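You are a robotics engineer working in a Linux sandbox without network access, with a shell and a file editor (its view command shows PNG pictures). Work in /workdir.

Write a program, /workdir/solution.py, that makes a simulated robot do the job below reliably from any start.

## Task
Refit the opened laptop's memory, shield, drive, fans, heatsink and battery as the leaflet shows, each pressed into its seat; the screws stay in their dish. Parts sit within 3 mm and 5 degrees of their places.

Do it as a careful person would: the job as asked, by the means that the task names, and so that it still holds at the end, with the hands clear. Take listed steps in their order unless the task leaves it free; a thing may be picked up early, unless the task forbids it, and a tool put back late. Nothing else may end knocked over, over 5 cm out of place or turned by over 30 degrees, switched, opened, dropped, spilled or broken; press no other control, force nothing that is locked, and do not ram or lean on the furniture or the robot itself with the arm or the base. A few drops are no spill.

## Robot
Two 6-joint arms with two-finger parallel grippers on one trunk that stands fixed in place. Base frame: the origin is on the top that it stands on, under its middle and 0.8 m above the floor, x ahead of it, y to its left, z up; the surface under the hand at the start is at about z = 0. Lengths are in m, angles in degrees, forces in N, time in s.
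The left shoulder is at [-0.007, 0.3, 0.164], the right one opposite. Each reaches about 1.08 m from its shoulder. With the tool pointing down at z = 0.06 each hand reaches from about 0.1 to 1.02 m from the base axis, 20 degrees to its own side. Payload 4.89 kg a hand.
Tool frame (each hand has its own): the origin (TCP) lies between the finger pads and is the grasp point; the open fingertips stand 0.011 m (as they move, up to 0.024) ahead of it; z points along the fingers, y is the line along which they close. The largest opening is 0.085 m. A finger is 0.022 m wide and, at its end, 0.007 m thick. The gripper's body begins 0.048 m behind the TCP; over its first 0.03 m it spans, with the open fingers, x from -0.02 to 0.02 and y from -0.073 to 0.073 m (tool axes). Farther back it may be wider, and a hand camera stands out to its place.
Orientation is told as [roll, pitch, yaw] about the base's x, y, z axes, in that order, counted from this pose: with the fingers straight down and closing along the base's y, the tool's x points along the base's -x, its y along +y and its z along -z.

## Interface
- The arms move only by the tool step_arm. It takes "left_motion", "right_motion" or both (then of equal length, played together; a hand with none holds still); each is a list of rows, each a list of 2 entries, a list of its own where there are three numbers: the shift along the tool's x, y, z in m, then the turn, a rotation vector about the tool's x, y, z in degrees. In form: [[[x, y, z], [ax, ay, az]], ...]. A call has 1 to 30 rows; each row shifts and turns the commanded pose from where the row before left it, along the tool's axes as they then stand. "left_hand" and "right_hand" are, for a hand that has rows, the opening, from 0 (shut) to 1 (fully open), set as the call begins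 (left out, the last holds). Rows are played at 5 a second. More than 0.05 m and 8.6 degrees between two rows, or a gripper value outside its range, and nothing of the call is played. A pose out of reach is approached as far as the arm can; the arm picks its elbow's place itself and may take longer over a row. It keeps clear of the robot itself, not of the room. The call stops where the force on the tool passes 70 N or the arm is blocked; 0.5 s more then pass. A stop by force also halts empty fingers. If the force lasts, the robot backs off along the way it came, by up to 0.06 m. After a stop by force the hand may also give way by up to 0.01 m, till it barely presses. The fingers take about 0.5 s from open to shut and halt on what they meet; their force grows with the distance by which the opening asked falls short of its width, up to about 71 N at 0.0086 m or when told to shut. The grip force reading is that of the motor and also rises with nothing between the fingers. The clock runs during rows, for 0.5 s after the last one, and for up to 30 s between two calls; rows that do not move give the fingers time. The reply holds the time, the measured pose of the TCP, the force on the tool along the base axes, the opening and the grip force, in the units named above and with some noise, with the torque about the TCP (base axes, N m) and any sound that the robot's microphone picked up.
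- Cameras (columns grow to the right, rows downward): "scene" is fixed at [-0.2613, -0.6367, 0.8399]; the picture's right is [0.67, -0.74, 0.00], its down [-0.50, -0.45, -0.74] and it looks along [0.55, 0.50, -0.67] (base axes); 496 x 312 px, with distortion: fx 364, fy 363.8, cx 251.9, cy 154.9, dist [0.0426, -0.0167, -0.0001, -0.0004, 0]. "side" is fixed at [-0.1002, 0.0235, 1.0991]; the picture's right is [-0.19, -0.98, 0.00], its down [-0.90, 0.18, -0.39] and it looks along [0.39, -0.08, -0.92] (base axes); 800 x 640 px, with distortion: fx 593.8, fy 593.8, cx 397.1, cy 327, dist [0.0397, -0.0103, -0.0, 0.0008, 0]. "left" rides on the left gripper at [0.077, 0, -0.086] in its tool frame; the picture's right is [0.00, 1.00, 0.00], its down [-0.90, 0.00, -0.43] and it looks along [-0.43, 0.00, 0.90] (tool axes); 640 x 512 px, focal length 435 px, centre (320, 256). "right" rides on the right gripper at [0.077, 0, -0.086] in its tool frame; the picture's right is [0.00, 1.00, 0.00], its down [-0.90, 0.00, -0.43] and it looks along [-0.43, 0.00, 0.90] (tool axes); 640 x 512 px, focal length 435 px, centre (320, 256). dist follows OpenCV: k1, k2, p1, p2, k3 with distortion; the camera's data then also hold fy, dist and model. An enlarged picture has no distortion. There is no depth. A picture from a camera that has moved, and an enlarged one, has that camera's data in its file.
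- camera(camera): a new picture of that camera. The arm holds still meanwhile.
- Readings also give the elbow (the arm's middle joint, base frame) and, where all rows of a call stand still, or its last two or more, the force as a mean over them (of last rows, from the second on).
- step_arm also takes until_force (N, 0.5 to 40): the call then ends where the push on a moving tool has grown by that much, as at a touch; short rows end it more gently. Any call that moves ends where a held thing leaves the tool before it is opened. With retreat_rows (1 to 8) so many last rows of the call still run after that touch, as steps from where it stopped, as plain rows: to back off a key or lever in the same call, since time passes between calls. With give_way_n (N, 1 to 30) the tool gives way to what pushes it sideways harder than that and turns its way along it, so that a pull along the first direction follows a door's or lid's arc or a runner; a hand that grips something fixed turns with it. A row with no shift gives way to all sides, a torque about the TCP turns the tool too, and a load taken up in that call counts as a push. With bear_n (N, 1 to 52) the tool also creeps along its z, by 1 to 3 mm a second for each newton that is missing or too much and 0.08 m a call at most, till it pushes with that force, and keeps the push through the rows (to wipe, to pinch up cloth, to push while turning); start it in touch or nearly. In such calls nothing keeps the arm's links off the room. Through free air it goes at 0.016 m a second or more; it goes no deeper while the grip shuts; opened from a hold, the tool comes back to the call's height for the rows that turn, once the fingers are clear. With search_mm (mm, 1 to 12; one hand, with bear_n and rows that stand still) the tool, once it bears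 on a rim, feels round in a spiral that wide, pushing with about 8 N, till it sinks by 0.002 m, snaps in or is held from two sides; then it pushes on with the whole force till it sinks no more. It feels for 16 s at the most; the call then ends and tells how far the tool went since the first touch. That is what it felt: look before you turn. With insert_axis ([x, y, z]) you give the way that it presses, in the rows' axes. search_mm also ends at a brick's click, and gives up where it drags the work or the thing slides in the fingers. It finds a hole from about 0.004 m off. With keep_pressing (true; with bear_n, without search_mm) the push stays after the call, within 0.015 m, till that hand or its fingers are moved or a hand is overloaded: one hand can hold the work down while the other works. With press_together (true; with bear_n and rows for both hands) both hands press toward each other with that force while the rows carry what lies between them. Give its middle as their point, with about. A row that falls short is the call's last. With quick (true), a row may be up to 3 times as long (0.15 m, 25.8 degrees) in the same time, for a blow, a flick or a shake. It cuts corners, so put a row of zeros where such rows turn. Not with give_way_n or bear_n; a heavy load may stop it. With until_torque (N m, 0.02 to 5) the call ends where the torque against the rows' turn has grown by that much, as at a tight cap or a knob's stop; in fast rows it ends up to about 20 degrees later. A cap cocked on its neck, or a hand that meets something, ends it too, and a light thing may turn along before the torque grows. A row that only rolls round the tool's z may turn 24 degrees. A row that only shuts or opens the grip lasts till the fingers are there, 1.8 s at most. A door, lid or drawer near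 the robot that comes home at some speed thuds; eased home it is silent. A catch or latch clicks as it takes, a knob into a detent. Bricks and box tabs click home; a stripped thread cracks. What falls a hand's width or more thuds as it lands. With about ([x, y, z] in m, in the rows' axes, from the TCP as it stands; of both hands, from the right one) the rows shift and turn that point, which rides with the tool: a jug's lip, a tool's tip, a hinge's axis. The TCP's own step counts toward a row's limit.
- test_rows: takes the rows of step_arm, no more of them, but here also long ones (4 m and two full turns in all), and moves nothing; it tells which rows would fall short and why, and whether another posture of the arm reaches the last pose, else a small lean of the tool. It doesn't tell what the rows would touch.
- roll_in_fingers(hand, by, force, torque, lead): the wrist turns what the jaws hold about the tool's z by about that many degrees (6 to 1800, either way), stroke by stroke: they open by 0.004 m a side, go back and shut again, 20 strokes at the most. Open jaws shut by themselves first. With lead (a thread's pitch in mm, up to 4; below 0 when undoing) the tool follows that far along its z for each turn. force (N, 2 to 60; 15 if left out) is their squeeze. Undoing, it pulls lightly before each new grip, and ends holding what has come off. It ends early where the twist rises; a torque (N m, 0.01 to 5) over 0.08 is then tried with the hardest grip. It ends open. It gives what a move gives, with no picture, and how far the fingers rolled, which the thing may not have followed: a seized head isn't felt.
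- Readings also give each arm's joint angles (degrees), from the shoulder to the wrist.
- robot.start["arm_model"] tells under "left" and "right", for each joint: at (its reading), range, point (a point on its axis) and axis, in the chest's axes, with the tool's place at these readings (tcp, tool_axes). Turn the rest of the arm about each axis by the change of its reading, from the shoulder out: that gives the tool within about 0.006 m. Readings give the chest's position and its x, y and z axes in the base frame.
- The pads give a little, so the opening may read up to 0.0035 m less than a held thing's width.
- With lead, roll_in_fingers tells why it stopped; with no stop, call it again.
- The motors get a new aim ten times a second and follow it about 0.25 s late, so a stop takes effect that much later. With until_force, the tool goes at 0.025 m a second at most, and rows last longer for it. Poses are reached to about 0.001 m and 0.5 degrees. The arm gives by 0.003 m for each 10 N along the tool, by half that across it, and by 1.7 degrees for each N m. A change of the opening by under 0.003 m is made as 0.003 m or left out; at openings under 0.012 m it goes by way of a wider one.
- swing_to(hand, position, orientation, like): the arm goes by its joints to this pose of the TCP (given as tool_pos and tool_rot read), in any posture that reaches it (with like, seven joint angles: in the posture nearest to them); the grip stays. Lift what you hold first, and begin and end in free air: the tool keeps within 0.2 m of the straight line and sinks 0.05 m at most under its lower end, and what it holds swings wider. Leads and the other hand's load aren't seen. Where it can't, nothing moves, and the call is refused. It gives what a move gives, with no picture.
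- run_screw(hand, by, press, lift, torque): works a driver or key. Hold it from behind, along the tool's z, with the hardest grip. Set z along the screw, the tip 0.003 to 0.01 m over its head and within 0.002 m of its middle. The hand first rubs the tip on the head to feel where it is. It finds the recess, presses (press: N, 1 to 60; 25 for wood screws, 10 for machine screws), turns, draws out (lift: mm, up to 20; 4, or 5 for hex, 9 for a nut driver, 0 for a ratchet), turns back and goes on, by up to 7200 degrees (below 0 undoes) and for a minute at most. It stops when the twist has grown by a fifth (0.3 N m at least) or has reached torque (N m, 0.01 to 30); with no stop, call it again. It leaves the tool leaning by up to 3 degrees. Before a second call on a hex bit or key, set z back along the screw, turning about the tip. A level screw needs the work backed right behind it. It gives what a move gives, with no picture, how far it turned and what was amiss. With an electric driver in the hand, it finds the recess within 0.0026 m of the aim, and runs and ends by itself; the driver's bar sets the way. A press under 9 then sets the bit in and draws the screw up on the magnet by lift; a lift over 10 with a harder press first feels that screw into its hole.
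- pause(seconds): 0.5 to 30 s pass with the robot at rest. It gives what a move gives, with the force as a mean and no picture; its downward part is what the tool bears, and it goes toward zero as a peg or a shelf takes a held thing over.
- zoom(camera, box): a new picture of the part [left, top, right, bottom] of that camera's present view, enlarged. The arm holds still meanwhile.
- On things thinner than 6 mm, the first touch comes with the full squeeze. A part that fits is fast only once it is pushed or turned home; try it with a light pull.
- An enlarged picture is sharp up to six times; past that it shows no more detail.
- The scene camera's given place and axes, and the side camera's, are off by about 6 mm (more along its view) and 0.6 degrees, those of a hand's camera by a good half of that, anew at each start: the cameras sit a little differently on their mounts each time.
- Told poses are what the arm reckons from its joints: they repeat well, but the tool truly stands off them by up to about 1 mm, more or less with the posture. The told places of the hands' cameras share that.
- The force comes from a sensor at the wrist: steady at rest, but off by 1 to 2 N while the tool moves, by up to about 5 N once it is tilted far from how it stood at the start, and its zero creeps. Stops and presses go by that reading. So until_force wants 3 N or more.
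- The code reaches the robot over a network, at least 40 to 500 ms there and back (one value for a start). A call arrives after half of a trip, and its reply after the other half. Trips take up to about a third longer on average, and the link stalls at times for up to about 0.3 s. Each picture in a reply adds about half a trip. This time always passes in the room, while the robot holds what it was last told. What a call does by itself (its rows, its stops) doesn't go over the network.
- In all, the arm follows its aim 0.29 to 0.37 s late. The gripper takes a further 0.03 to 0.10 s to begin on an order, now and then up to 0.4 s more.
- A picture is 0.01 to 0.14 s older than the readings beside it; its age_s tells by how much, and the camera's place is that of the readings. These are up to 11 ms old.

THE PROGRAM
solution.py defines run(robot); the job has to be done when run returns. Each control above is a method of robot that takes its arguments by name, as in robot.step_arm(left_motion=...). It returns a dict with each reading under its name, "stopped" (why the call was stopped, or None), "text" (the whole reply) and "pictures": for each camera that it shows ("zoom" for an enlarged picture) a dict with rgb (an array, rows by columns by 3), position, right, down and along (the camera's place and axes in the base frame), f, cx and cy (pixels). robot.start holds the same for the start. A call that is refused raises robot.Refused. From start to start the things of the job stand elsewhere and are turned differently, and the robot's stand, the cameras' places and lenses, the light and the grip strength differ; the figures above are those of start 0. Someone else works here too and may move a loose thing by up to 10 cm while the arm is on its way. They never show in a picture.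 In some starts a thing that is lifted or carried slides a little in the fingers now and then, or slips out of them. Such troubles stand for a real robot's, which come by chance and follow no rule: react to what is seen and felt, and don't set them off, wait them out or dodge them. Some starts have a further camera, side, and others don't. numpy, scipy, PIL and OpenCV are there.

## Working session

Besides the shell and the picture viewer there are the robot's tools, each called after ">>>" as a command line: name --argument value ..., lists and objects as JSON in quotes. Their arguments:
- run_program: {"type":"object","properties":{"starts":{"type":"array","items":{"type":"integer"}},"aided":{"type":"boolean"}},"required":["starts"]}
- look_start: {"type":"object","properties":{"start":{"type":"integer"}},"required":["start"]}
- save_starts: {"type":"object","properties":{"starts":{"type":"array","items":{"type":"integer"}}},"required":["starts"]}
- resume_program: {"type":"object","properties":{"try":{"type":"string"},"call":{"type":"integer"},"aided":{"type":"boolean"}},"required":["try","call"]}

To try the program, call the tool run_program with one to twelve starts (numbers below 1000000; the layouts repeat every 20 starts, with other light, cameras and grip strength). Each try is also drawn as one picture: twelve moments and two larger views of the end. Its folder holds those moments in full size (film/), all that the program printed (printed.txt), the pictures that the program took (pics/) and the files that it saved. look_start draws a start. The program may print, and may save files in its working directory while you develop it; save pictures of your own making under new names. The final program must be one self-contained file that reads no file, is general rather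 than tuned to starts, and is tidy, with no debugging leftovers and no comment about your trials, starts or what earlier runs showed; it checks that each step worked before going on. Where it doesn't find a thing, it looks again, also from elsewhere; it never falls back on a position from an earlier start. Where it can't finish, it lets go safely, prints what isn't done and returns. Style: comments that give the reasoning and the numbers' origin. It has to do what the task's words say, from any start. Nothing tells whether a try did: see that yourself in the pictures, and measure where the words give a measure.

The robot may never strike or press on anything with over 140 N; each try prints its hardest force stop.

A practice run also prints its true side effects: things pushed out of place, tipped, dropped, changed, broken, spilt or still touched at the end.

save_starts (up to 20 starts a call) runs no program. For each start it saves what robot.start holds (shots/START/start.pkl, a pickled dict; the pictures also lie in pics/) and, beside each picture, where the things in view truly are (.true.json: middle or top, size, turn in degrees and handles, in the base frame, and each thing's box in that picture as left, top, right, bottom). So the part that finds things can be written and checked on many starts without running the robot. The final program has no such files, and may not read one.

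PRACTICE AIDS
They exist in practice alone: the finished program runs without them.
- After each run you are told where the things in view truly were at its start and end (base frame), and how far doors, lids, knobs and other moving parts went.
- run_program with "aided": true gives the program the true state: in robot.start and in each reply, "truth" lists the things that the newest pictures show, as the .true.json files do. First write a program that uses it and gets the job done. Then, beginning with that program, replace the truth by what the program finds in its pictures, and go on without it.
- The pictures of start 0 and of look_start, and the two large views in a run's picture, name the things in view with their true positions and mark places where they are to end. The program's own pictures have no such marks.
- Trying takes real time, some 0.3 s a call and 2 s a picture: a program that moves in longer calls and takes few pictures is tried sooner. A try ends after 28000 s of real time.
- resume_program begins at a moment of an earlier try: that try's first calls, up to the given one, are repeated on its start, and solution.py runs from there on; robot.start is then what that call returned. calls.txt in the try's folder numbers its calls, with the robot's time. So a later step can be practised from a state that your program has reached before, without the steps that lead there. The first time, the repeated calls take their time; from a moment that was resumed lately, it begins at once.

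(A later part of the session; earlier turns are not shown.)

>>> run_program --starts '[0,1,3,7,9,12,14,18]' --aided true

```text
start 0: the program ran to its end; ended at 777 s after 375 calls; force stops 0; side effects: none; picture: runs/097_start0/film.png
truly, at the start (base frame, m): memory module middle [0.235, 0.12, 0.016], turned -90.0 degrees; memory shield middle [0.17, 0.12, 0.013], turned -90.0 degrees; teal ssd middle [0.203, 0.025, 0.016], turned 0.0 degrees; brown cooling fan middle [0.191, 0.317, 0.018], turned -90.0 degrees; black cooling fan middle [0.195, 0.227, 0.018], turned -90.0 degrees; heatsink middle [0.342, 0.181, 0.016], turned -90.0 degrees; laptop battery middle [0.474, -0.43, 0.005], turned -90.0 degrees; bit magnetiser middle [0.435, -0.021, 0.01], turned -90.0 degrees; laptop leaflet middle [0.584, -0.058, 0.133], turned -90.0 degrees; laptop parts rest middle [0.265, 0.175, 0.008], turned -90.0 degrees; red screwdriver middle [0.33, -0.062, 0.007], turned 98.0 degrees; drive tester middle [0.59, -0.66, 0.012], turned -90.0 degrees; test button middle [0.584, -0.693, 0.026], slid to -0.0 (shut 0.0, open 0.002); red antenna lead middle [0.362, -0.503, 0.045], turned to 150.0 degrees (shut 0.0, open 150.0); drive tester plug middle [0.728, -0.8, 0.15], turned -90.0 degrees; right fan wheel middle [0.203, 0.22, 0.018], turned to -0.0 degrees (shut 0.0, open 360.0)
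truly, at the end (base frame, m): memory module middle [0.235, 0.12, 0.016], turned -90.0 degrees; memory shield middle [0.17, 0.12, 0.013], turned -90.0 degrees; teal ssd middle [0.203, 0.025, 0.016], turned 0.0 degrees; brown cooling fan middle [0.271, -0.182, 0.011], turned -91.0 degrees; black cooling fan middle [0.274, -0.408, 0.011], turned -90.0 degrees; heatsink middle [0.262, -0.3, 0.012], turned -90.0 degrees; laptop battery middle [0.474, -0.43, 0.005], turned -90.0 degrees; opened laptop middle [0.298, -0.3, 0.012], turned -90.0 degrees; keyboard connector latch middle [0.314, -0.314, 0.012], turned to -0.0 degrees (shut 0.0, open 90.0); blue precision screwdriver middle [0.152, -0.287, 0.011], turned 1.0 degrees; backlight connector latch middle [0.315, -0.339, 0.012], turned to -0.0 degrees (shut 0.0, open 90.0); laptop lid middle [0.299, -0.3, 0.003], turned to -0.0 degrees (shut 0.0, open 135.0); sensor connector latch middle [0.315, -0.35, 0.012], turned to -0.0 degrees (shut 0.0, open 90.0); touchpad connector latch middle [0.314, -0.276, 0.012], turned to -0.0 degrees (shut 0.0, open 90.0); backlight ribbon cable middle [0.326, -0.339, 0.01], turned to -0.0 degrees (shut 0.0, open 50.0); usb board connector latch middle [0.314, -0.379, 0.012], turned to -0.0 degrees (shut 0.0, open 90.0)
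truly, parts that move: test button slides from 0 (shut) to 2 (open) mm: -0 at the start, -0 to -0 on the way, -0 at the end; red antenna lead turns from 0 (shut) to 150 (open) degrees: 150 at the start, 150 to 150 on the way, 150 at the end; right fan wheel turns from 0 (shut) to 360 (open) degrees: -0 at the start, -0.3 to 0.2 on the way, 0.1 at the end; left fan wheel turns from 0 (shut) to 360 (open) degrees: 0 at the start, -0.6 to 0.4 on the way, 0.4 at the end; usb board ribbon cable turns from 0 (shut) to 50 (open) degrees: -0 at the start, -0 to -0 on the way, -0 at the end; white antenna lead turns from 0 (shut) to 150 (open) degrees: 0 at the start, 0 to 0 on the way, 0 at the end; keyboard connector latch turns from 0 (shut) to 90 (open) degrees: -0 at the start, -0 to -0 on the way, -0 at the end; keyboard ribbon cable turns from 0 (shut) to 50 (open) degrees: -0 at the start, -0 to -0 on the way, 0 at the end
real 1133 s; 0 troubles; ssppss 2 seated

start 1: the program ran to its end; ended at 483 s after 263 calls; force stops 0; side effects: none; picture: runs/097_start1/film.png
truly, at the start (base frame, m): memory module middle [0.235, 0.12, 0.016], turned -90.0 degrees; memory shield middle [0.17, 0.12, 0.013], turned -90.0 degrees; teal ssd middle [0.203, 0.025, 0.016], turned 0.0 degrees; brown cooling fan middle [0.191, 0.317, 0.018], turned -90.0 degrees; black cooling fan middle [0.195, 0.227, 0.018], turned -90.0 degrees; heatsink middle [0.342, 0.181, 0.016], turned -90.0 degrees; laptop battery middle [0.474, -0.43, 0.005], turned -90.0 degrees; laptop leaflet middle [0.581, -0.005, 0.133], turned -91.0 degrees; bit magnetiser middle [0.435, -0.021, 0.01], turned -90.0 degrees; red screwdriver middle [0.33, -0.062, 0.007], turned 98.0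 degrees; laptop parts rest middle [0.265, 0.175, 0.008], turned -90.0 degrees; touchpad ribbon cable middle [0.338, -0.276, 0.009], turned to -0.0 degrees (shut 0.0, open 50.0); touchpad connector latch middle [0.314, -0.276, 0.012], turned to -0.0 degrees (shut 0.0, open 90.0); keyboard ribbon cable middle [0.338, -0.314, 0.009], turned to -0.0 degrees (shut 0.0, open 50.0); keyboard connector latch middle [0.314, -0.314, 0.012], turned to -0.0 degrees (shut 0.0, open 90.0); audio board ribbon cable middle [0.325, -0.217, 0.01], turned to -0.0 degrees (shut 0.0, open 50.0)
truly, at the end (base frame, m): memory module middle [0.235, 0.12, 0.016], turned -90.0 degrees; memory shield middle [0.17, 0.12, 0.013], turned -90.0 degrees; teal ssd middle [0.203, 0.025, 0.016], turned 0.0 degrees; brown cooling fan middle [0.271, -0.182, 0.011], turned -89.0 degrees; black cooling fan middle [0.274, -0.408, 0.011], turned -90.0 degrees; heatsink middle [0.262, -0.3, 0.012], turned -90.0 degrees; laptop battery middle [0.474, -0.43, 0.005], turned -90.0 degrees; opened laptop middle [0.298, -0.3, 0.012], turned -90.0 degrees; keyboard connector latch middle [0.315, -0.314, 0.012], turned to -0.0 degrees (shut 0.0, open 90.0); blue precision screwdriver middle [0.152, -0.287, 0.011], turned 1.0 degrees; backlight connector latch middle [0.315, -0.339, 0.012], turned to -0.0 degrees (shut 0.0, open 90.0); laptop lid middle [0.299, -0.3, 0.003], turned to -0.0 degrees (shut 0.0, open 135.0); sensor connector latch middle [0.315, -0.35, 0.012], turned to -0.0 degrees (shut 0.0, open 90.0); touchpad connector latch middle [0.314, -0.276, 0.012], turned to -0.0 degrees (shut 0.0, open 90.0); backlight ribbon cable middle [0.326, -0.339, 0.01], turned to -0.0 degrees (shut 0.0, open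 50.0); usb board connector latch middle [0.314, -0.379, 0.012], turned to -0.0 degrees (shut 0.0, open 90.0)
truly, parts that move: touchpad ribbon cable turns from 0 (shut) to 50 (open) degrees: -0 at the start, -0 to -0 on the way, 0 at the end; touchpad connector latch turns from 0 (shut) to 90 (open) degrees: -0 at the start, -0 to -0 on the way, -0 at the end; keyboard ribbon cable turns from 0 (shut) to 50 (open) degrees: -0 at the start, -0 to -0 on the way, -0 at the end; keyboard connector latch turns from 0 (shut) to 90 (open) degrees: -0 at the start, -0 to -0 on the way, -0 at the end; audio board ribbon cable turns from 0 (shut) to 50 (open) degrees: -0 at the start, -0 to -0 on the way, -0 at the end; right fan wheel turns from 0 (shut) to 360 (open) degrees: -0 at the start, -0 to 0.6 on the way, 0.6 at the end; backlight connector latch turns from 0 (shut) to 90 (open) degrees: -0 at the start, -0 to -0 on the way, -0 at the end; sensor connector latch turns from 0 (shut) to 90 (open) degrees: -0 at the start, -0 to -0 on the way, -0 at the end
real 613 s; 0 troubles; sspss 2 seated

start 3: the program ran to its end; ended at 902 s after 413 calls; force stops 1, the hardest at 70 N; side effects: none; picture: runs/097_start3/film.png
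truly, at the start (base frame, m): memory module middle [0.228, 0.127, 0.016], turned -91.0 degrees; memory shield middle [0.163, 0.129, 0.013], turned -91.0 degrees; teal ssd middle [0.194, 0.033, 0.016], turned -1.0 degrees; brown cooling fan middle [0.189, 0.325, 0.018], turned -91.0 degrees; black cooling fan middle [0.19, 0.235, 0.018], turned -91.0 degrees; heatsink middle [0.337, 0.186, 0.016], turned -91.0 degrees; laptop battery middle [0.474, -0.43, 0.005], turned -90.0 degrees; bit magnetiser middle [0.435, -0.021, 0.01], turned -90.0 degrees; touchpad ribbon cable middle [0.338, -0.276, 0.009], turned to -0.0 degrees (shut 0.0, open 50.0); laptop parts rest middle [0.259, 0.182, 0.008], turned -91.0 degrees; touchpad connector latch middle [0.314, -0.276, 0.012], turned to -0.0 degrees (shut 0.0, open 90.0); keyboard ribbon cable middle [0.338, -0.314, 0.009], turned to -0.0 degrees (shut 0.0, open 50.0); audio board ribbon cable middle [0.325, -0.217, 0.01], turned to -0.0 degrees (shut 0.0, open 50.0); keyboard connector latch middle [0.314, -0.314, 0.012], turned to -0.0 degrees (shut 0.0, open 90.0); audio board connector latch middle [0.314, -0.218, 0.012], turned to -0.0 degrees (shut 0.0, open 90.0); red screwdriver middle [0.33, -0.062, 0.007], turned 98.0 degrees
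truly, at the end (base frame, m): memory module middle [0.228, 0.127, 0.016], turned -91.0 degrees; memory shield middle [0.163, 0.129, 0.013], turned -91.0 degrees; teal ssd middle [0.194, 0.033, 0.016], turned -1.0 degrees; brown cooling fan middle [0.271, -0.182, 0.011], turned -90.0 degrees; black cooling fan middle [0.274, -0.408, 0.011], turned -90.0 degrees; heatsink middle [0.262, -0.3, 0.012], turned -90.0 degrees; laptop battery middle [0.474, -0.43, 0.005], turned -90.0 degrees; opened laptop middle [0.298, -0.3, 0.012], turned -90.0 degrees; keyboard connector latch middle [0.315, -0.313, 0.012], turned to -0.0 degrees (shut 0.0, open 90.0); blue precision screwdriver middle [0.152, -0.287, 0.011], turned 1.0 degrees; backlight connector latch middle [0.315, -0.339, 0.012], turned to -0.0 degrees (shut 0.0, open 90.0); laptop lid middle [0.299, -0.3, 0.003], turned to -0.0 degrees (shut 0.0, open 135.0); touchpad connector latch middle [0.314, -0.276, 0.012], turned to -0.0 degrees (shut 0.0, open 90.0); sensor connector latch middle [0.315, -0.35, 0.012], turned to -0.0 degrees (shut 0.0, open 90.0); backlight ribbon cable middle [0.326, -0.339, 0.01], turned to -0.0 degrees (shut 0.0, open 50.0); usb board connector latch middle [0.314, -0.379, 0.012], turned to -0.0 degrees (shut 0.0, open 90.0)
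truly, parts that move: touchpad ribbon cable turns from 0 (shut) to 50 (open) degrees: -0 at the start, -0 to -0 on the way, 0 at the end; touchpad connector latch turns from 0 (shut) to 90 (open) degrees: -0 at the start, -0 to -0 on the way, -0 at the end; keyboard ribbon cable turns from 0 (shut) to 50 (open) degrees: -0 at the start, -0 to -0 on the way, -0 at the end; audio board ribbon cable turns from 0 (shut) to 50 (open) degrees: -0 at the start, -0 to -0 on the way, -0 at the end; keyboard connector latch turns from 0 (shut) to 90 (open) degrees: -0 at the start, -0 to -0 on the way, -0 at the end; audio board connector latch turns from 0 (shut) to 90 (open) degrees: -0 at the start, -0 to -0 on the way, -0 at the end; right fan wheel turns from 0 (shut) to 360 (open) degrees: -0 at the start, -1 to -0 on the way, -0 at the end; backlight ribbon cable turns from 0 (shut) to 50 (open) degrees: -0 at the start, -0 to -0 on the way, -0 at the end
real 1297 s; 1 troubles; ssps 2 seated

start 7: the program ran to its end; ended at 779 s after 423 calls; force stops 0; side effects: none; picture: runs/097_start7/film.png
truly, at the start (base frame, m): memory module middle [0.235, 0.12, 0.016], turned -90.0 degrees; memory shield middle [0.17, 0.12, 0.013], turned -90.0 degrees; teal ssd middle [0.203, 0.025, 0.016], turned 0.0 degrees; brown cooling fan middle [0.191, 0.317, 0.018], turned -90.0 degrees; black cooling fan middle [0.195, 0.227, 0.018], turned -90.0 degrees; heatsink middle [0.342, 0.181, 0.016], turned -90.0 degrees; laptop battery middle [0.474, -0.43, 0.005], turned -90.0 degrees; laptop leaflet middle [0.585, -0.047, 0.133], turned -89.0 degrees; bit magnetiser middle [0.435, -0.021, 0.01], turned -90.0 degrees; red screwdriver middle [0.33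, -0.062, 0.007], turned 98.0 degrees; drive tester middle [0.59, -0.66, 0.012], turned -90.0 degrees; laptop parts rest middle [0.265, 0.175, 0.008], turned -90.0 degrees; white antenna lead middle [0.271, -0.104, 0.005], turned to 0.0 degrees (shut 0.0, open 150.0); test button middle [0.584, -0.693, 0.026], slid to -0.0 (shut 0.0, open 0.002); drive tester plug middle [0.728, -0.8, 0.15], turned -90.0 degrees; right fan wheel middle [0.203, 0.22, 0.018], turned to -0.0 degrees (shut 0.0, open 360.0)
truly, at the end (base frame, m): memory module middle [0.24, 0.12, 0.016], turned -81.0 degrees; memory shield middle [0.17, 0.12, 0.013], turned -90.0 degrees; teal ssd middle [0.203, 0.025, 0.016], turned 0.0 degrees; brown cooling fan middle [0.269, -0.182, 0.011], turned -90.0 degrees; black cooling fan middle [0.272, -0.407, 0.011], turned -91.0 degrees; heatsink middle [0.259, -0.3, 0.015], turned -90.0 degrees; laptop battery middle [0.474, -0.43, 0.005], turned -90.0 degrees; opened laptop middle [0.296, -0.299, 0.012], turned -90.0 degrees; blue precision screwdriver middle [0.152, -0.287, 0.011], turned 1.0 degrees; keyboard connector latch middle [0.312, -0.313, 0.012], turned to -0.0 degrees (shut 0.0, open 90.0); backlight connector latch middle [0.313, -0.338, 0.012], turned to -0.0 degrees (shut 0.0, open 90.0); sensor connector latch middle [0.313, -0.349, 0.012], turned to -0.0 degrees (shut 0.0, open 90.0); laptop lid middle [0.297, -0.299, 0.003], turned to -0.0 degrees (shut 0.0, open 135.0); touchpad connector latch middle [0.312, -0.275, 0.012], turned to -0.0 degrees (shut 0.0, open 90.0); backlight ribbon cable middle [0.324, -0.339, 0.01], turned to -0.0 degrees (shut 0.0, open 50.0); usb board connector latch middle [0.312, -0.379, 0.012], turned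 to -0.0 degrees (shut 0.0, open 90.0)
truly, parts that move: white antenna lead turns from 0 (shut) to 150 (open) degrees: 0 at the start, 0 to 0 on the way, 0 at the end; test button slides from 0 (shut) to 2 (open) mm: -0 at the start, -0 to -0 on the way, -0 at the end; right fan wheel turns from 0 (shut) to 360 (open) degrees: -0 at the start, -1.6 to -0 on the way, -0.4 at the end; left fan wheel turns from 0 (shut) to 360 (open) degrees: 0 at the start, -0.6 to 0 on the way, -0.4 at the end; audio board connector latch turns from 0 (shut) to 90 (open) degrees: -0 at the start, -0 to -0 on the way, -0 at the end; audio board ribbon cable turns from 0 (shut) to 50 (open) degrees: -0 at the start, -0 to -0 on the way, -0 at the end; keyboard connector latch turns from 0 (shut) to 90 (open) degrees: -0 at the start, -0 to -0 on the way, -0 at the end; keyboard ribbon cable turns from 0 (shut) to 50 (open) degrees: -0 at the start, -0 to -0 on the way, -0 at the end
real 1081 s; 2 troubles; ssppsspsp 2 seated

start 9: the program ran to its end; ended at 469 s after 249 calls; force stops 0; side effects: none; picture: runs/097_start9/film.png
truly, at the start (base frame, m): memory module middle [0.235, 0.12, 0.016], turned -90.0 degrees; memory shield middle [0.17, 0.12, 0.013], turned -90.0 degrees; teal ssd middle [0.203, 0.025, 0.016], turned 0.0 degrees; brown cooling fan middle [0.191, 0.317, 0.018], turned -90.0 degrees; black cooling fan middle [0.195, 0.227, 0.018], turned -90.0 degrees; heatsink middle [0.342, 0.181, 0.016], turned -90.0 degrees; laptop battery middle [0.474, -0.43, 0.005], turned -90.0 degrees; bit magnetiser middle [0.435, -0.021, 0.01], turned -90.0 degrees; laptop leaflet middle [0.581, -0.048, 0.133], turned -92.0 degrees; red screwdriver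 middle [0.33, -0.062, 0.007], turned 98.0 degrees; touchpad ribbon cable middle [0.338, -0.276, 0.009], turned to -0.0 degrees (shut 0.0, open 50.0); touchpad connector latch middle [0.314, -0.276, 0.012], turned to -0.0 degrees (shut 0.0, open 90.0); audio board ribbon cable middle [0.325, -0.217, 0.01], turned to -0.0 degrees (shut 0.0, open 50.0); audio board connector latch middle [0.314, -0.218, 0.012], turned to -0.0 degrees (shut 0.0, open 90.0); keyboard ribbon cable middle [0.338, -0.314, 0.009], turned to -0.0 degrees (shut 0.0, open 50.0); keyboard connector latch middle [0.314, -0.314, 0.012], turned to -0.0 degrees (shut 0.0, open 90.0)
truly, at the end (base frame, m): memory module middle [0.235, 0.12, 0.016], turned -90.0 degrees; memory shield middle [0.17, 0.12, 0.013], turned -90.0 degrees; teal ssd middle [0.203, 0.025, 0.016], turned 0.0 degrees; brown cooling fan middle [0.271, -0.182, 0.011], turned -90.0 degrees; black cooling fan middle [0.274, -0.408, 0.011], turned -90.0 degrees; heatsink middle [0.262, -0.3, 0.012], turned -90.0 degrees; laptop battery middle [0.474, -0.43, 0.005], turned -90.0 degrees; opened laptop middle [0.298, -0.3, 0.012], turned -90.0 degrees; keyboard connector latch middle [0.315, -0.314, 0.012], turned to -0.0 degrees (shut 0.0, open 90.0); blue precision screwdriver middle [0.152, -0.287, 0.011], turned 1.0 degrees; backlight connector latch middle [0.315, -0.339, 0.012], turned to -0.0 degrees (shut 0.0, open 90.0); sensor connector latch middle [0.315, -0.35, 0.012], turned to -0.0 degrees (shut 0.0, open 90.0); laptop lid middle [0.299, -0.3, 0.003], turned to -0.0 degrees (shut 0.0, open 135.0); touchpad connector latch middle [0.314, -0.276, 0.012], turned to -0.0 degrees (shut 0.0, open 90.0); backlight ribbon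 cable middle [0.326, -0.339, 0.01], turned to -0.0 degrees (shut 0.0, open 50.0); usb board connector latch middle [0.314, -0.379, 0.012], turned to -0.0 degrees (shut 0.0, open 90.0)
truly, parts that move: touchpad ribbon cable turns from 0 (shut) to 50 (open) degrees: -0 at the start, -0 to -0 on the way, -0 at the end; touchpad connector latch turns from 0 (shut) to 90 (open) degrees: -0 at the start, -0 to -0 on the way, -0 at the end; audio board ribbon cable turns from 0 (shut) to 50 (open) degrees: -0 at the start, -0 to -0 on the way, -0 at the end; audio board connector latch turns from 0 (shut) to 90 (open) degrees: -0 at the start, -0 to -0 on the way, -0 at the end; keyboard ribbon cable turns from 0 (shut) to 50 (open) degrees: -0 at the start, -0 to -0 on the way, 0 at the end; keyboard connector latch turns from 0 (shut) to 90 (open) degrees: -0 at the start, -0 to -0 on the way, -0 at the end; backlight connector latch turns from 0 (shut) to 90 (open) degrees: -0 at the start, -0 to -0 on the way, -0 at the end; backlight ribbon cable turns from 0 (shut) to 50 (open) degrees: -0 at the start, -0 to -0 on the way, -0 at the end
real 594 s; 0 troubles; sspss 2 seated

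start 12: the program ran to its end; ended at 568 s after 289 calls; force stops 0; side effects: none; picture: runs/097_start12/film.png
truly, at the start (base frame, m): memory module middle [0.281, 0.48, 0.016], turned -89.0 degrees; memory shield middle [0.216, 0.479, 0.013], turned -89.0 degrees; teal ssd middle [0.251, 0.385, 0.016], turned 1.0 degrees; brown cooling fan middle [0.233, 0.677, 0.018], turned -89.0 degrees; black cooling fan middle [0.239, 0.586, 0.018], turned -89.0 degrees; heatsink middle [0.387, 0.543, 0.016], turned -89.0 degrees; laptop battery middle [0.524, -0.08, 0.005], turned -90.0 degrees; keyboard connector latch middle [0.365, 0.036, 0.012], turned to -0.0 degrees (shut 0.0, open 90.0); touchpad connector latch middle [0.364, 0.074, 0.012], turned to -0.0 degrees (shut 0.0, open 90.0); keyboard ribbon cable middle [0.388, 0.036, 0.009], turned to -0.0 degrees (shut 0.0, open 50.0); touchpad ribbon cable middle [0.388, 0.073, 0.009], turned to -0.0 degrees (shut 0.0, open 50.0); backlight ribbon cable middle [0.376, 0.011, 0.01], turned to -0.0 degrees (shut 0.0, open 50.0); sensor ribbon cable middle [0.377, 0.0, 0.01], turned to -0.0 degrees (shut 0.0, open 50.0); opened laptop middle [0.348, 0.05, 0.012], turned -90.0 degrees; usb board connector latch middle [0.364, -0.029, 0.012], turned to -0.0 degrees (shut 0.0, open 90.0); laptop lid middle [0.349, 0.05, 0.003], turned to -0.0 degrees (shut 0.0, open 135.0)
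truly, at the end (base frame, m): memory module middle [0.281, 0.48, 0.016], turned -89.0 degrees; memory shield middle [0.216, 0.479, 0.013], turned -89.0 degrees; teal ssd middle [0.251, 0.385, 0.016], turned 1.0 degrees; brown cooling fan middle [0.322, 0.168, 0.011], turned -92.0 degrees; black cooling fan middle [0.324, -0.057, 0.011], turned -92.0 degrees; heatsink middle [0.312, 0.05, 0.015], turned -90.0 degrees; laptop battery middle [0.524, -0.08, 0.005], turned -90.0 degrees; opened laptop middle [0.348, 0.05, 0.012], turned -90.0 degrees; keyboard connector latch middle [0.365, 0.036, 0.012], turned to -0.0 degrees (shut 0.0, open 90.0); blue precision screwdriver middle [0.202, 0.063, 0.011], turned 1.0 degrees; backlight connector latch middle [0.365, 0.011, 0.012], turned to -0.0 degrees (shut 0.0, open 90.0); laptop lid middle [0.35, 0.05, 0.003], turned to -0.0 degrees (shut 0.0, open 135.0); touchpad connector latch middle [0.365, 0.074, 0.012], turned to -0.0 degrees (shut 0.0, open 90.0); sensor connector latch middle [0.365, 0.0, 0.012], turned to -0.0 degrees (shut 0.0, open 90.0); backlight ribbon cable middle [0.376, 0.011, 0.01], turned to -0.0 degrees (shut 0.0, open 50.0); sensor ribbon cable middle [0.377, 0.0, 0.01], turned to -0.0 degrees (shut 0.0, open 50.0)
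truly, parts that move: keyboard connector latch turns from 0 (shut) to 90 (open) degrees: -0 at the start, -0 to -0 on the way, -0 at the end; touchpad connector latch turns from 0 (shut) to 90 (open) degrees: -0 at the start, -0 to -0 on the way, -0 at the end; keyboard ribbon cable turns from 0 (shut) to 50 (open) degrees: -0 at the start, -0 to -0 on the way, -0 at the end; touchpad ribbon cable turns from 0 (shut) to 50 (open) degrees: -0 at the start, -0 to -0 on the way, -0 at the end; backlight ribbon cable turns from 0 (shut) to 50 (open) degrees: -0 at the start, -0 to -0 on the way, -0 at the end; sensor ribbon cable turns from 0 (shut) to 50 (open) degrees: -0 at the start, -0 to -0 on the way, -0 at the end; usb board connector latch turns from 0 (shut) to 90 (open) degrees: -0 at the start, -0 to -0 on the way, -0 at the end; laptop lid turns from 0 (shut) to 135 (open) degrees: -0 at the start, -0 to -0 on the way, -0 at the end
real 793 s; 0 troubles; sspsp 2 seated

start 14: the program ran to its end; ended at 505 s after 258 calls; force stops 0; side effects: none; picture: runs/097_start14/film.png
truly, at the start (base frame, m): memory module middle [0.282, 0.471, 0.016], turned -89.0 degrees; memory shield middle [0.217, 0.47, 0.013], turned -89.0 degrees; teal ssd middle [0.252, 0.376, 0.016], turned 1.0 degrees; brown cooling fan middle [0.235, 0.668, 0.018], turned -89.0 degrees; black cooling fan middle [0.24, 0.577, 0.018], turned -89.0 degrees; heatsink middle [0.388, 0.534, 0.016], turned -89.0 degrees; laptop battery middle [0.524, -0.08, 0.005], turned -90.0 degrees; touchpad connector latch middle [0.364, 0.074, 0.012], turned to -0.0 degrees (shut 0.0, open 90.0); keyboard connector latch middle [0.364, 0.036, 0.012], turned to -0.0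 degrees (shut 0.0, open 90.0); touchpad ribbon cable middle [0.388, 0.074, 0.009], turned to -0.0 degrees (shut 0.0, open 50.0); keyboard ribbon cable middle [0.388, 0.036, 0.009], turned to -0.0 degrees (shut 0.0, open 50.0); backlight connector latch middle [0.365, 0.011, 0.012], turned to -0.0 degrees (shut 0.0, open 90.0); backlight ribbon cable middle [0.376, 0.011, 0.01], turned to -0.0 degrees (shut 0.0, open 50.0); sensor connector latch middle [0.365, 0.0, 0.012], turned to -0.0 degrees (shut 0.0, open 90.0); opened laptop middle [0.348, 0.05, 0.012], turned -90.0 degrees; sensor ribbon cable middle [0.377, 0.0, 0.01], turned to -0.0 degrees (shut 0.0, open 50.0)
truly, at the end (base frame, m): memory module middle [0.282, 0.471, 0.016], turned -89.0 degrees; memory shield middle [0.217, 0.47, 0.013], turned -89.0 degrees; teal ssd middle [0.252, 0.376, 0.016], turned 1.0 degrees; brown cooling fan middle [0.322, 0.168, 0.011], turned -90.0 degrees; black cooling fan middle [0.324, -0.058, 0.011], turned -90.0 degrees; heatsink middle [0.312, 0.05, 0.012], turned -90.0 degrees; laptop battery middle [0.524, -0.08, 0.005], turned -90.0 degrees; opened laptop middle [0.348, 0.05, 0.012], turned -90.0 degrees; keyboard connector latch middle [0.365, 0.037, 0.012], turned to -0.0 degrees (shut 0.0, open 90.0); blue precision screwdriver middle [0.202, 0.063, 0.011], turned 1.0 degrees; backlight connector latch middle [0.365, 0.011, 0.012], turned to -0.0 degrees (shut 0.0, open 90.0); laptop lid middle [0.349, 0.05, 0.003], turned to -0.0 degrees (shut 0.0, open 135.0); touchpad connector latch middle [0.364, 0.074, 0.012], turned to -0.0 degrees (shut 0.0, open 90.0); sensor connector latch middle [0.365, 0.0, 0.012], turned to -0.0 degrees (shut 0.0, open 90.0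); backlight ribbon cable middle [0.376, 0.011, 0.01], turned to -0.0 degrees (shut 0.0, open 50.0); sensor ribbon cable middle [0.377, 0.0, 0.01], turned to -0.0 degrees (shut 0.0, open 50.0)
truly, parts that move: touchpad connector latch turns from 0 (shut) to 90 (open) degrees: -0 at the start, -0 to -0 on the way, -0 at the end; keyboard connector latch turns from 0 (shut) to 90 (open) degrees: -0 at the start, -0 to -0 on the way, -0 at the end; touchpad ribbon cable turns from 0 (shut) to 50 (open) degrees: -0 at the start, -0 to -0 on the way, 0 at the end; keyboard ribbon cable turns from 0 (shut) to 50 (open) degrees: -0 at the start, -0 to -0 on the way, -0 at the end; backlight connector latch turns from 0 (shut) to 90 (open) degrees: -0 at the start, -0 to -0 on the way, -0 at the end; backlight ribbon cable turns from 0 (shut) to 50 (open) degrees: -0 at the start, -0 to -0 on the way, -0 at the end; sensor connector latch turns from 0 (shut) to 90 (open) degrees: -0 at the start, -0 to -0 on the way, -0 at the end; sensor ribbon cable turns from 0 (shut) to 50 (open) degrees: -0 at the start, -0 to -0 on the way, -0 at the end
real 679 s; 0 troubles; sspss 2 seated

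start 18: the program ran to its end; ended at 727 s after 370 calls; force stops 1, the hardest at 70 N; side effects: none; picture: runs/097_start18/film.png
truly, at the start (base frame, m): memory module middle [0.227, 0.735, 0.016], turned -92.0 degrees; memory shield middle [0.162, 0.738, 0.013], turned -92.0 degrees; teal ssd middle [0.191, 0.642, 0.016], turned -2.0 degrees; brown cooling fan middle [0.19, 0.934, 0.018], turned -92.0 degrees; black cooling fan middle [0.191, 0.843, 0.018], turned -92.0 degrees; heatsink middle [0.336, 0.792, 0.016], turned -92.0 degrees; laptop battery middle [0.474, 0.17, 0.005], turned -90.0 degrees; red antenna lead middle [0.363, 0.097, 0.045], turned to 150.0 degrees (shut 0.0, open 150.0); tweezers leg middle [0.313, 0.057, 0.004], turned to -0.0 degrees (shut 0.0, open 3.0); steel tweezers middle [0.323, 0.063, 0.005], turned -90.0 degrees; nylon spudger middle [0.38, -0.035, 0.003], turned 87.0 degrees; left fan wheel middle [0.202, 0.936, 0.018], turned to 0.0 degrees (shut 0.0, open 360.0); laptop parts rest middle [0.259, 0.789, 0.008], turned -92.0 degrees; right fan wheel middle [0.198, 0.836, 0.018], turned to -0.0 degrees (shut 0.0, open 360.0); usb board ribbon cable middle [0.331, 0.22, 0.009], turned to -0.0 degrees (shut 0.0, open 50.0); usb board connector latch middle [0.314, 0.221, 0.012], turned to -0.0 degrees (shut 0.0, open 90.0)
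truly, at the end (base frame, m): memory module middle [0.227, 0.735, 0.016], turned -92.0 degrees; memory shield middle [0.162, 0.738, 0.013], turned -92.0 degrees; teal ssd middle [0.191, 0.642, 0.016], turned -2.0 degrees; brown cooling fan middle [0.271, 0.417, 0.011], turned -90.0 degrees; black cooling fan middle [0.274, 0.192, 0.011], turned -89.0 degrees; heatsink middle [0.262, 0.299, 0.012], turned -90.0 degrees; laptop battery middle [0.474, 0.17, 0.005], turned -90.0 degrees; opened laptop middle [0.298, 0.299, 0.012], turned -90.0 degrees; keyboard connector latch middle [0.315, 0.286, 0.012], turned to -0.0 degrees (shut 0.0, open 90.0); blue precision screwdriver middle [0.152, 0.313, 0.011], turned 1.0 degrees; backlight connector latch middle [0.315, 0.26, 0.012], turned to -0.0 degrees (shut 0.0, open 90.0); laptop lid middle [0.299, 0.3, 0.003], turned to -0.0 degrees (shut 0.0, open 135.0); touchpad connector latch middle [0.314, 0.323, 0.012], turned to -0.0 degrees (shut 0.0, open 90.0); sensor connector latch middle [0.315, 0.249, 0.012], turned to -0.0 degrees (shut 0.0, open 90.0); backlight ribbon cable middle [0.326, 0.26, 0.01], turned to 0.0 degrees (shut 0.0, open 50.0); usb board connector latch middle [0.315, 0.22, 0.012], turned to -0.0 degrees (shut 0.0, open 90.0)
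truly, parts that move: red antenna lead turns from 0 (shut) to 150 (open) degrees: 150 at the start, 150 to 150 on the way, 150 at the end; tweezers leg turns from 0 (shut) to 3 (open) degrees: -0 at the start, -0 to -0 on the way, -0 at the end; left fan wheel turns from 0 (shut) to 360 (open) degrees: 0 at the start, -0.3 to 0 on the way, -0 at the end; right fan wheel turns from 0 (shut) to 360 (open) degrees: -0 at the start, -0.4 to 0.6 on the way, 0.6 at the end; usb board ribbon cable turns from 0 (shut) to 50 (open) degrees: -0 at the start, -0 to -0 on the way, -0 at the end; usb board connector latch turns from 0 (shut) to 90 (open) degrees: -0 at the start, -0 to -0 on the way, -0 at the end; test button slides from 0 (shut) to 2 (open) mm: -0 at the start, -0 to -0 on the way, -0 at the end; spray pump head slides from 0 (shut) to 6 (open) mm: -0 at the start, -0 to -0 on the way, -0 at the end
real 982 s; 0 troubles; sspspspssps 2 seated
```

```bash
cd /workdir; for d in runs/097_*; do echo $d; grep -h "CYCLE" $d/log.txt | sed -E 's/ +[0-9.]+ CYCLE//' | cut -c1-170; done
```

```text
runs/097_start0
201 full  z14.3 F[-1.7, 6.3, 3.1]  [y-0.18 Lx-0.1 z1.2 Rx-0.4 z0.6 p0.1] loose 1
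221 short pps z12.8 F[-0.6, 0.8, -0.4]  [y0.22 Lx0.7 z1.3 Rx-0.4 z0.5 p0.0] loose 2
241 short  z13.8 F[-1.0, 1.0, -0.6]  [y0.21 Lx0.7 z1.4 Rx-0.2 z0.3 p0.0] loose 2
375 FAST True s [y0.03 Lx-0.0 z-0.2 Rx-0.0 z-0.7 p0.0]
runs/097_start1
189 full  z13.8 F[-1.2, -0.1, 4.0]  [y0.04 Lx5.0 z6.4 Rx-0.2 z4.7 p0.3] loose 1
209 long  z11.9 F[0.6, 0.2, 1.0]  [y-0.47 Lx-0.5 z3.9 Rx0.1 z0.1 p-0.1] loose 1
222   pressL  [y0.15 Lx0.4 z1.6 Rx-0.6 z0.3 p0.2]
239 short p z13.7 F[0.4, 1.0, 0.6]  [y0.03 Lx0.5 z1.3 Rx-1.1 z0.4 p0.2] loose 2
263 FAST True ss [y0.04 Lx-1.1 z2.8 Rx0.4 z-1.0 p-0.3]
runs/097_start12
159 full p z12.0 F[-1.0, 0.9, 0.0] s [y-1.13 Lx4.1 z2.8 Rx0.0 z0.0 p0.1] loose 1
173   pressL  [y-1.09 Lx3.0 z4.2 Rx0.1 z0.1 p0.1]
192 long  z15.9 F[-0.9, 2.4, 5.7]  [y-0.18 Lx-0.6 z1.9 Rx0.3 z4.5 p-0.7] loose 1
212 short  z12.6 F[-0.9, 5.4, 6.0]  [y-0.23 Lx-0.3 z1.9 Rx0.7 z4.5 p-0.9] loose 1
231 short  z13.8 F[1.1, 0.7, 5.1]  [y-0.22 Lx0.1 z2.1 Rx0.2 z4.5 p-0.7] loose 1
251 short  z12.7 F[-0.5, 1.4, 5.4]  [y-0.19 Lx0.2 z1.9 Rx0.1 z4.6 p-0.7] loose 1
270 short  z13.1 F[-1.0, 1.0, 6.2]  [y-0.08 Lx-0.3 z2.7 Rx0.5 z4.5 p-0.3] loose 1
289 long p z14.5 F[-0.6, 4.6, 7.4]  [y-0.06 Lx0.2 z1.7 Rx-0.4 z4.3 p-0.6] loose 2
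runs/097_start14
160 full p z12.6 F[0.5, -0.7, -0.2]  [y-0.40 Lx-0.8 z3.4 Rx0.3 z0.4 p0.1] loose 2
173   pressL  [y-0.72 Lx-1.4 z4.1 Rx-0.1 z4.5 p-0.7]
192 long  z12.8 F[0.8, 2.2, -0.3]  [y-0.38 Lx-0.5 z1.5 Rx0.3 z0.3 p0.1] loose 2
212 short  z13.2 F[0.2, 1.6, 0.1]  [y0.09 Lx-0.7 z3.2 Rx-0.7 z0.5 p0.0] loose 2
229   pressL  [y0.26 Lx-0.5 z1.3 Rx0.1 z0.7 p0.0]
258 FAST True ss [y0.07 Lx-0.2 z-0.1 Rx0.2 z-0.6 p0.0]
runs/097_start18
217 full p z13.1 F[1.6, 1.3, 4.8] s [y-0.83 Lx10.8 z6.8 Rx-17.5 z7.5 p-1.2] loose 1
260 full p z15.2 F[-0.9, -0.2, 4.9]  [y-0.83 Lx5.4 z1.7 Rx-1.4 z5.1 p-0.8] loose 2
278 short  z13.3 F[0.5, -1.0, 4.2]  [y-0.76 Lx3.6 z1.8 Rx-2.0 z4.9 p-0.7] loose 2
295 short sp z13.3 F[0.0, -0.4, 4.4]  [y-0.81 Lx4.2 z1.7 Rx-1.5 z4.9 p-0.5] loose 2
315 short  z13.0 F[-0.3, -0.6, 3.2]  [y-0.79 Lx2.1 z4.0 Rx-1.2 z4.6 p-0.2] loose 2
333 long s z13.6 F[0.6, -0.7, 0.9]  [y-0.03 Lx0.4 z1.4 Rx0.2 z0.3 p0.2] loose 1
370 FAST True sps [y-0.09 Lx-1.0 z2.8 Rx0.2 z-0.8 p-0.4]
runs/097_start3
214 full  z12.4 F[-0.1, 0.3, 2.5]  [y-0.59 Lx-0.5 z2.9 Rx-0.1 z0.6 p0.0] loose 1
231   pressL  [y-0.75 Lx-0.5 z1.8 Rx-0.6 z4.9 p-0.7]
249 short  z12.8 F[0.3, -1.8, 0.5]  [y-0.80 Lx-0.7 z2.4 Rx-0.0 z0.5 p-0.1] loose 1
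262   pressL  [y0.44 Lx0.1 z1.5 Rx-0.1 z0.6 p0.2]
281 short p z13.7 F[-1.1, 0.3, -0.6]  [y-0.35 Lx-0.1 z1.5 Rx0.4 z0.5 p0.1] loose 2
413 FAST True s [y0.01 Lx-0.3 z0.2 Rx0.2 z-0.6 p0.1]
runs/097_start7
207 trouble the heatsink is not between the fingers
263 full  z12.2 F[-1.0, 0.6, 3.1]  [y-0.44 Lx-0.7 z3.4 Rx0.1 z0.4 p0.0] loose 1
276   pressL  [y-0.71 Lx-0.9 z2.5 Rx-0.1 z0.7 p-0.0]
295 long pps z14.5 F[-3.5, -3.2, 1.2]  [y-0.21 Lx-1.4 z3.2 Rx-0.5 z4.4 p-1.1] loose 2
317 long s z12.5 F[-1.0, -1.4, -1.3]  [y-0.48 Lx-1.1 z2.8 Rx-0.1 z3.1 p-0.4] loose 1
335 long ps z11.6 F[-0.2, -0.8, -1.8]  [y-0.52 Lx-1.0 z4.3 Rx-0.3 z0.6 p-0.1] loose 1
352   pressL  [y-0.73 Lx-0.6 z1.8 Rx-0.6 z4.1 p-1.0]
372 short p z13.0 F[-0.6, -1.3, -1.3]  [y-0.40 Lx-0.2 z4.0 Rx-0.7 z0.7 p-0.5] loose 2
389   pressL  [y-0.76 Lx0.2 z1.8 Rx-1.8 z4.8 p-1.0]
406 short  z12.8 F[-2.0, -2.8, -0.9]  [y-0.78 Lx0.0 z2.7 Rx-0.8 z0.5 p-0.1] loose 2
423   pressL  [y-0.72 Lx-0.4 z4.1 Rx-1.5 z4.1 p-0.5]
runs/097_start9
192 full p z12.3 F[-1.4, 3.1, 0.4]  [y0.20 Lx0.4 z1.6 Rx-0.2 z0.7 p0.2] loose 2
209 short  z12.5 F[0.1, -0.7, 2.5]  [y0.31 Lx0.6 z1.7 Rx-0.8 z0.5 p0.1] loose 2
226 short  z14.2 F[-0.2, -1.2, -1.5]  [y0.30 Lx0.5 z1.6 Rx-0.8 z0.6 p0.2] loose 2
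249 FAST True ss [y-0.06 Lx-0.1 z0.2 Rx-0.1 z-0.3 p-0.2]
```

```bash
cd /workdir; for r in 18 3 ; do echo == $r; grep -n "70 N\|passed\|stopped" runs/097_start$r/log.txt | grep -v "changed b" | cut -c1-220; done; awk '$1>=165 && $1<=262' runs/097_start18/log.txt | grep -v "locate" | cut -c1-190
```

```text
== 18
125:201  388.7     left {'left_hand': 0.222} tip [218.25 214.23  13.85] [0.6, -2.2, 89.5] F [0.8, 0.4, 0.6] w 0.0159 2.6 ['stopped in row 2 (leftthe force on the tool passed its']
== 3
70:103  223.3     right {} tip [207.68 124.62  49.31] [1.1, 9.8, -2.0] F [0.0, 0.0, 0.1] w 0.068 0.1 ['stopped in row 6 (righ the held thing left the tool; t']
149:208  443.9     left {'left_hand': 0.221} tip [ 217.46 -386.52   12.63] [0.1, -0.2, 90.4] F [-0.3, -1.2, 0.1] w 0.0158 4.8 ['stopped in row 1 (leftthe force on the tool passed its']
168  333.8  INSPECT heatsink left (72.12 492.73 4.17 | -0.76 0.26 -2.23)
168  333.8    TRUE heatsink [0.336, 0.792, 0.016] -92.0 1 [0.01, 0.022]
168  333.8 >> pick heatsink grip 0 at (33.82 491.31 18.27 | -0.76 0.26 -2.16)
172  342.0     left {'until_force': 3.5} tip [288.73 708.1   23.51] [0.2, -1.2, 88.2] F [-0.5, 0.1, 1.6] w 0.0235 0.1 
177  349.6     left {'until_force': 3.5} tip [288.69 708.56  15.32] [0.1, -2.3, 88.2] F [-0.6, 0.7, 1.5] w 0.0235 0.1 
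178  351.3     left {'left_hand': 0.118} tip [288.51 708.31  15.05] [0.5, -1.9, 88.2] F [0.1, -0.2, 1.2] w 0.0159 33.4 
181  354.8 >> place heatsink
184  362.8  offset heatsink (-0.96 0.48 40.57 | -1.06 -0.11 -0.19) held (85.49 -45.43 -23.13 | -2.52 2.08 -90.72) True
186  367.3     left {'until_force': 3.5} tip [211.03 215.32  36.14] [0.4, -1.0, 90.4] F [-1.1, -0.6, 1.4] w 0.0157 32.8 
188  368.6  offset heatsink (-6.71 0.14 23.16 | -2.98 0.10 -0.12) held (85.51 -45.15 -23.12 | -2.68 2.28 -90.73) True
189  371.1     left {'until_force': 3.5} tip [211.03 213.55  28.13] [0.4, -0.6, 90.5] F [0.2, 0.4, 0.6] w 0.0157 32.8 
194  376.1  offset heatsink (-7.43 0.81 16.81 | -2.60 0.44 -0.16) held (85.22 -45.20 -22.92 | -2.56 2.53 -90.75) True
195  379.9     left {'until_force': 3.5} tip [210.44 215.22  20.34] [0.6, -1.0, 90.5] F [0.2, -0.6, 0.6] w 0.0159 32.7 
198  383.0  offset heatsink (-2.22 1.06 4.02 | -2.47 -0.40 0.57) held (85.59 -44.85 -23.15 | -2.55 1.70 -90.55) True
199  386.5     left {} tip [218.74 214.99  12.95] [0.4, -2.1, 89.6] F [1.2, -1.4, 4.1] w 0.0159 33.0 ['heard: pop']
201  388.7     left {'left_hand': 0.222} tip [218.25 214.23  13.85] [0.6, -2.2, 89.5] F [0.8, 0.4, 0.6] w 0.0159 2.6 ['stopped in row 2 (leftthe force on the tool passed its']
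202  390.6     left {} tip [218.6  214.73  52.55] [0.5, -2.2, 89.5] F [0.8, -0.4, 0.3] w 0.0157 1.6 ['heard: snap']
207  400.0   spot heatsink 205 None
209  408.7   spot heatsink 209 None
211  412.6   spot heatsink 211 None
213  416.7   spot heatsink 213 (257.99 298.67 20.16 | 0.05 -1.07 -5.06)
217  425.0  INSPECT heatsink left (-3.47 -0.83 6.79 | -0.19 -1.17 -4.98)
217  425.0    TRUE heatsink [0.259, 0.299, 0.018] -95.0 1 [0.013, 0.024]
217  425.0 CYCLE full p z13.1 F[1.6, 1.3, 4.8] s [y-0.83 Lx10.8 z6.8 Rx-17.5 z7.5 p-1.2] loose 1
217  425.0 >> pick heatsink grip 0 at (-41.16 -2.33 20.89 | -0.19 -1.17 -4.91)
222  437.0     left {'until_force': 3.5} tip [206.94 217.17  24.74] [0.0, -4.0, 85.2] F [-0.3, 0.8, 1.6] w 0.0232 0.0 
224  440.9     left {'until_force': 3.5} tip [207.03 217.17  17.84] [0.0, -4.0, 85.7] F [0.2, -0.3, 0.9] w 0.0232 0.1 
225  442.5     left {'left_hand': 0.118} tip [206.68 217.06  16.49] [0.1, -3.7, 85.7] F [0.1, -0.1, 0.9] w 0.0159 32.0 
228  446.1 >> place heatsink
231  449.6  offset heatsink (-0.74 0.43 39.03 | -0.09 -0.47 0.18) held (85.73 -45.45 -25.67 | -4.73 1.67 -90.51) True
233  453.9     left {'until_force': 3.5} tip [210.95 213.57  38.76] [2.0, -1.6, 90.5] F [0.4, 0.5, -0.4] w 0.0159 32.0 
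238  458.9  offset heatsink (-7.68 0.43 23.01 | -2.60 -0.81 0.12) held (85.80 -45.27 -25.96 | -5.40 1.18 -90.45) True
239  461.5     left {'until_force': 3.5} tip [210.85 213.67  32.26] [2.0, -1.6, 90.5] F [-0.1, 0.2, -0.5] w 0.0159 31.5 
244  466.4  offset heatsink (-7.72 0.72 16.32 | -2.66 -0.04 0.10) held (85.62 -45.18 -25.99 | -5.84 1.12 -90.54) True
247  470.0  offset heatsink (-7.32 1.37 16.22 | -2.85 -0.34 0.11) held (85.58 -45.28 -25.99 | -6.15 1.10 -90.51) True
248  474.0     left {'until_force': 3.5} tip [210.52 214.65  23.08] [3.0, -1.8, 90.5] F [0.3, -0.3, 0.2] w 0.0159 31.7 
250  477.1     left {} tip [216.2  213.85  20.29] [3.3, -1.8, 90.5] F [-2.6, -3.5, -0.4] w 0.0159 31.5 ['heard: pop']
251  477.1  offset heatsink (-2.24 0.43 4.55 | -2.92 -0.09 0.26) held (85.58 -45.14 -25.96 | -6.23 1.10 -90.39) True
254  483.7     left {'left_hand': 0.222} tip [218.27 214.94  15.31] [3.2, -4.1, 89.5] F [0.1, -0.1, 1.9] w 0.0191 0.0 
260  495.0  INSPECT heatsink left (1.97 -0.83 3.18 | -0.60 -0.78 -1.20)
260  495.0    TRUE heatsink [0.264, 0.299, 0.015] -91.0 1 [0.009, 0.021]
260  495.0 CYCLE full p z15.2 F[-0.9, -0.2, 4.9]  [y-0.83 Lx5.4 z1.7 Rx-1.4 z5.1 p-0.8] loose 2
```

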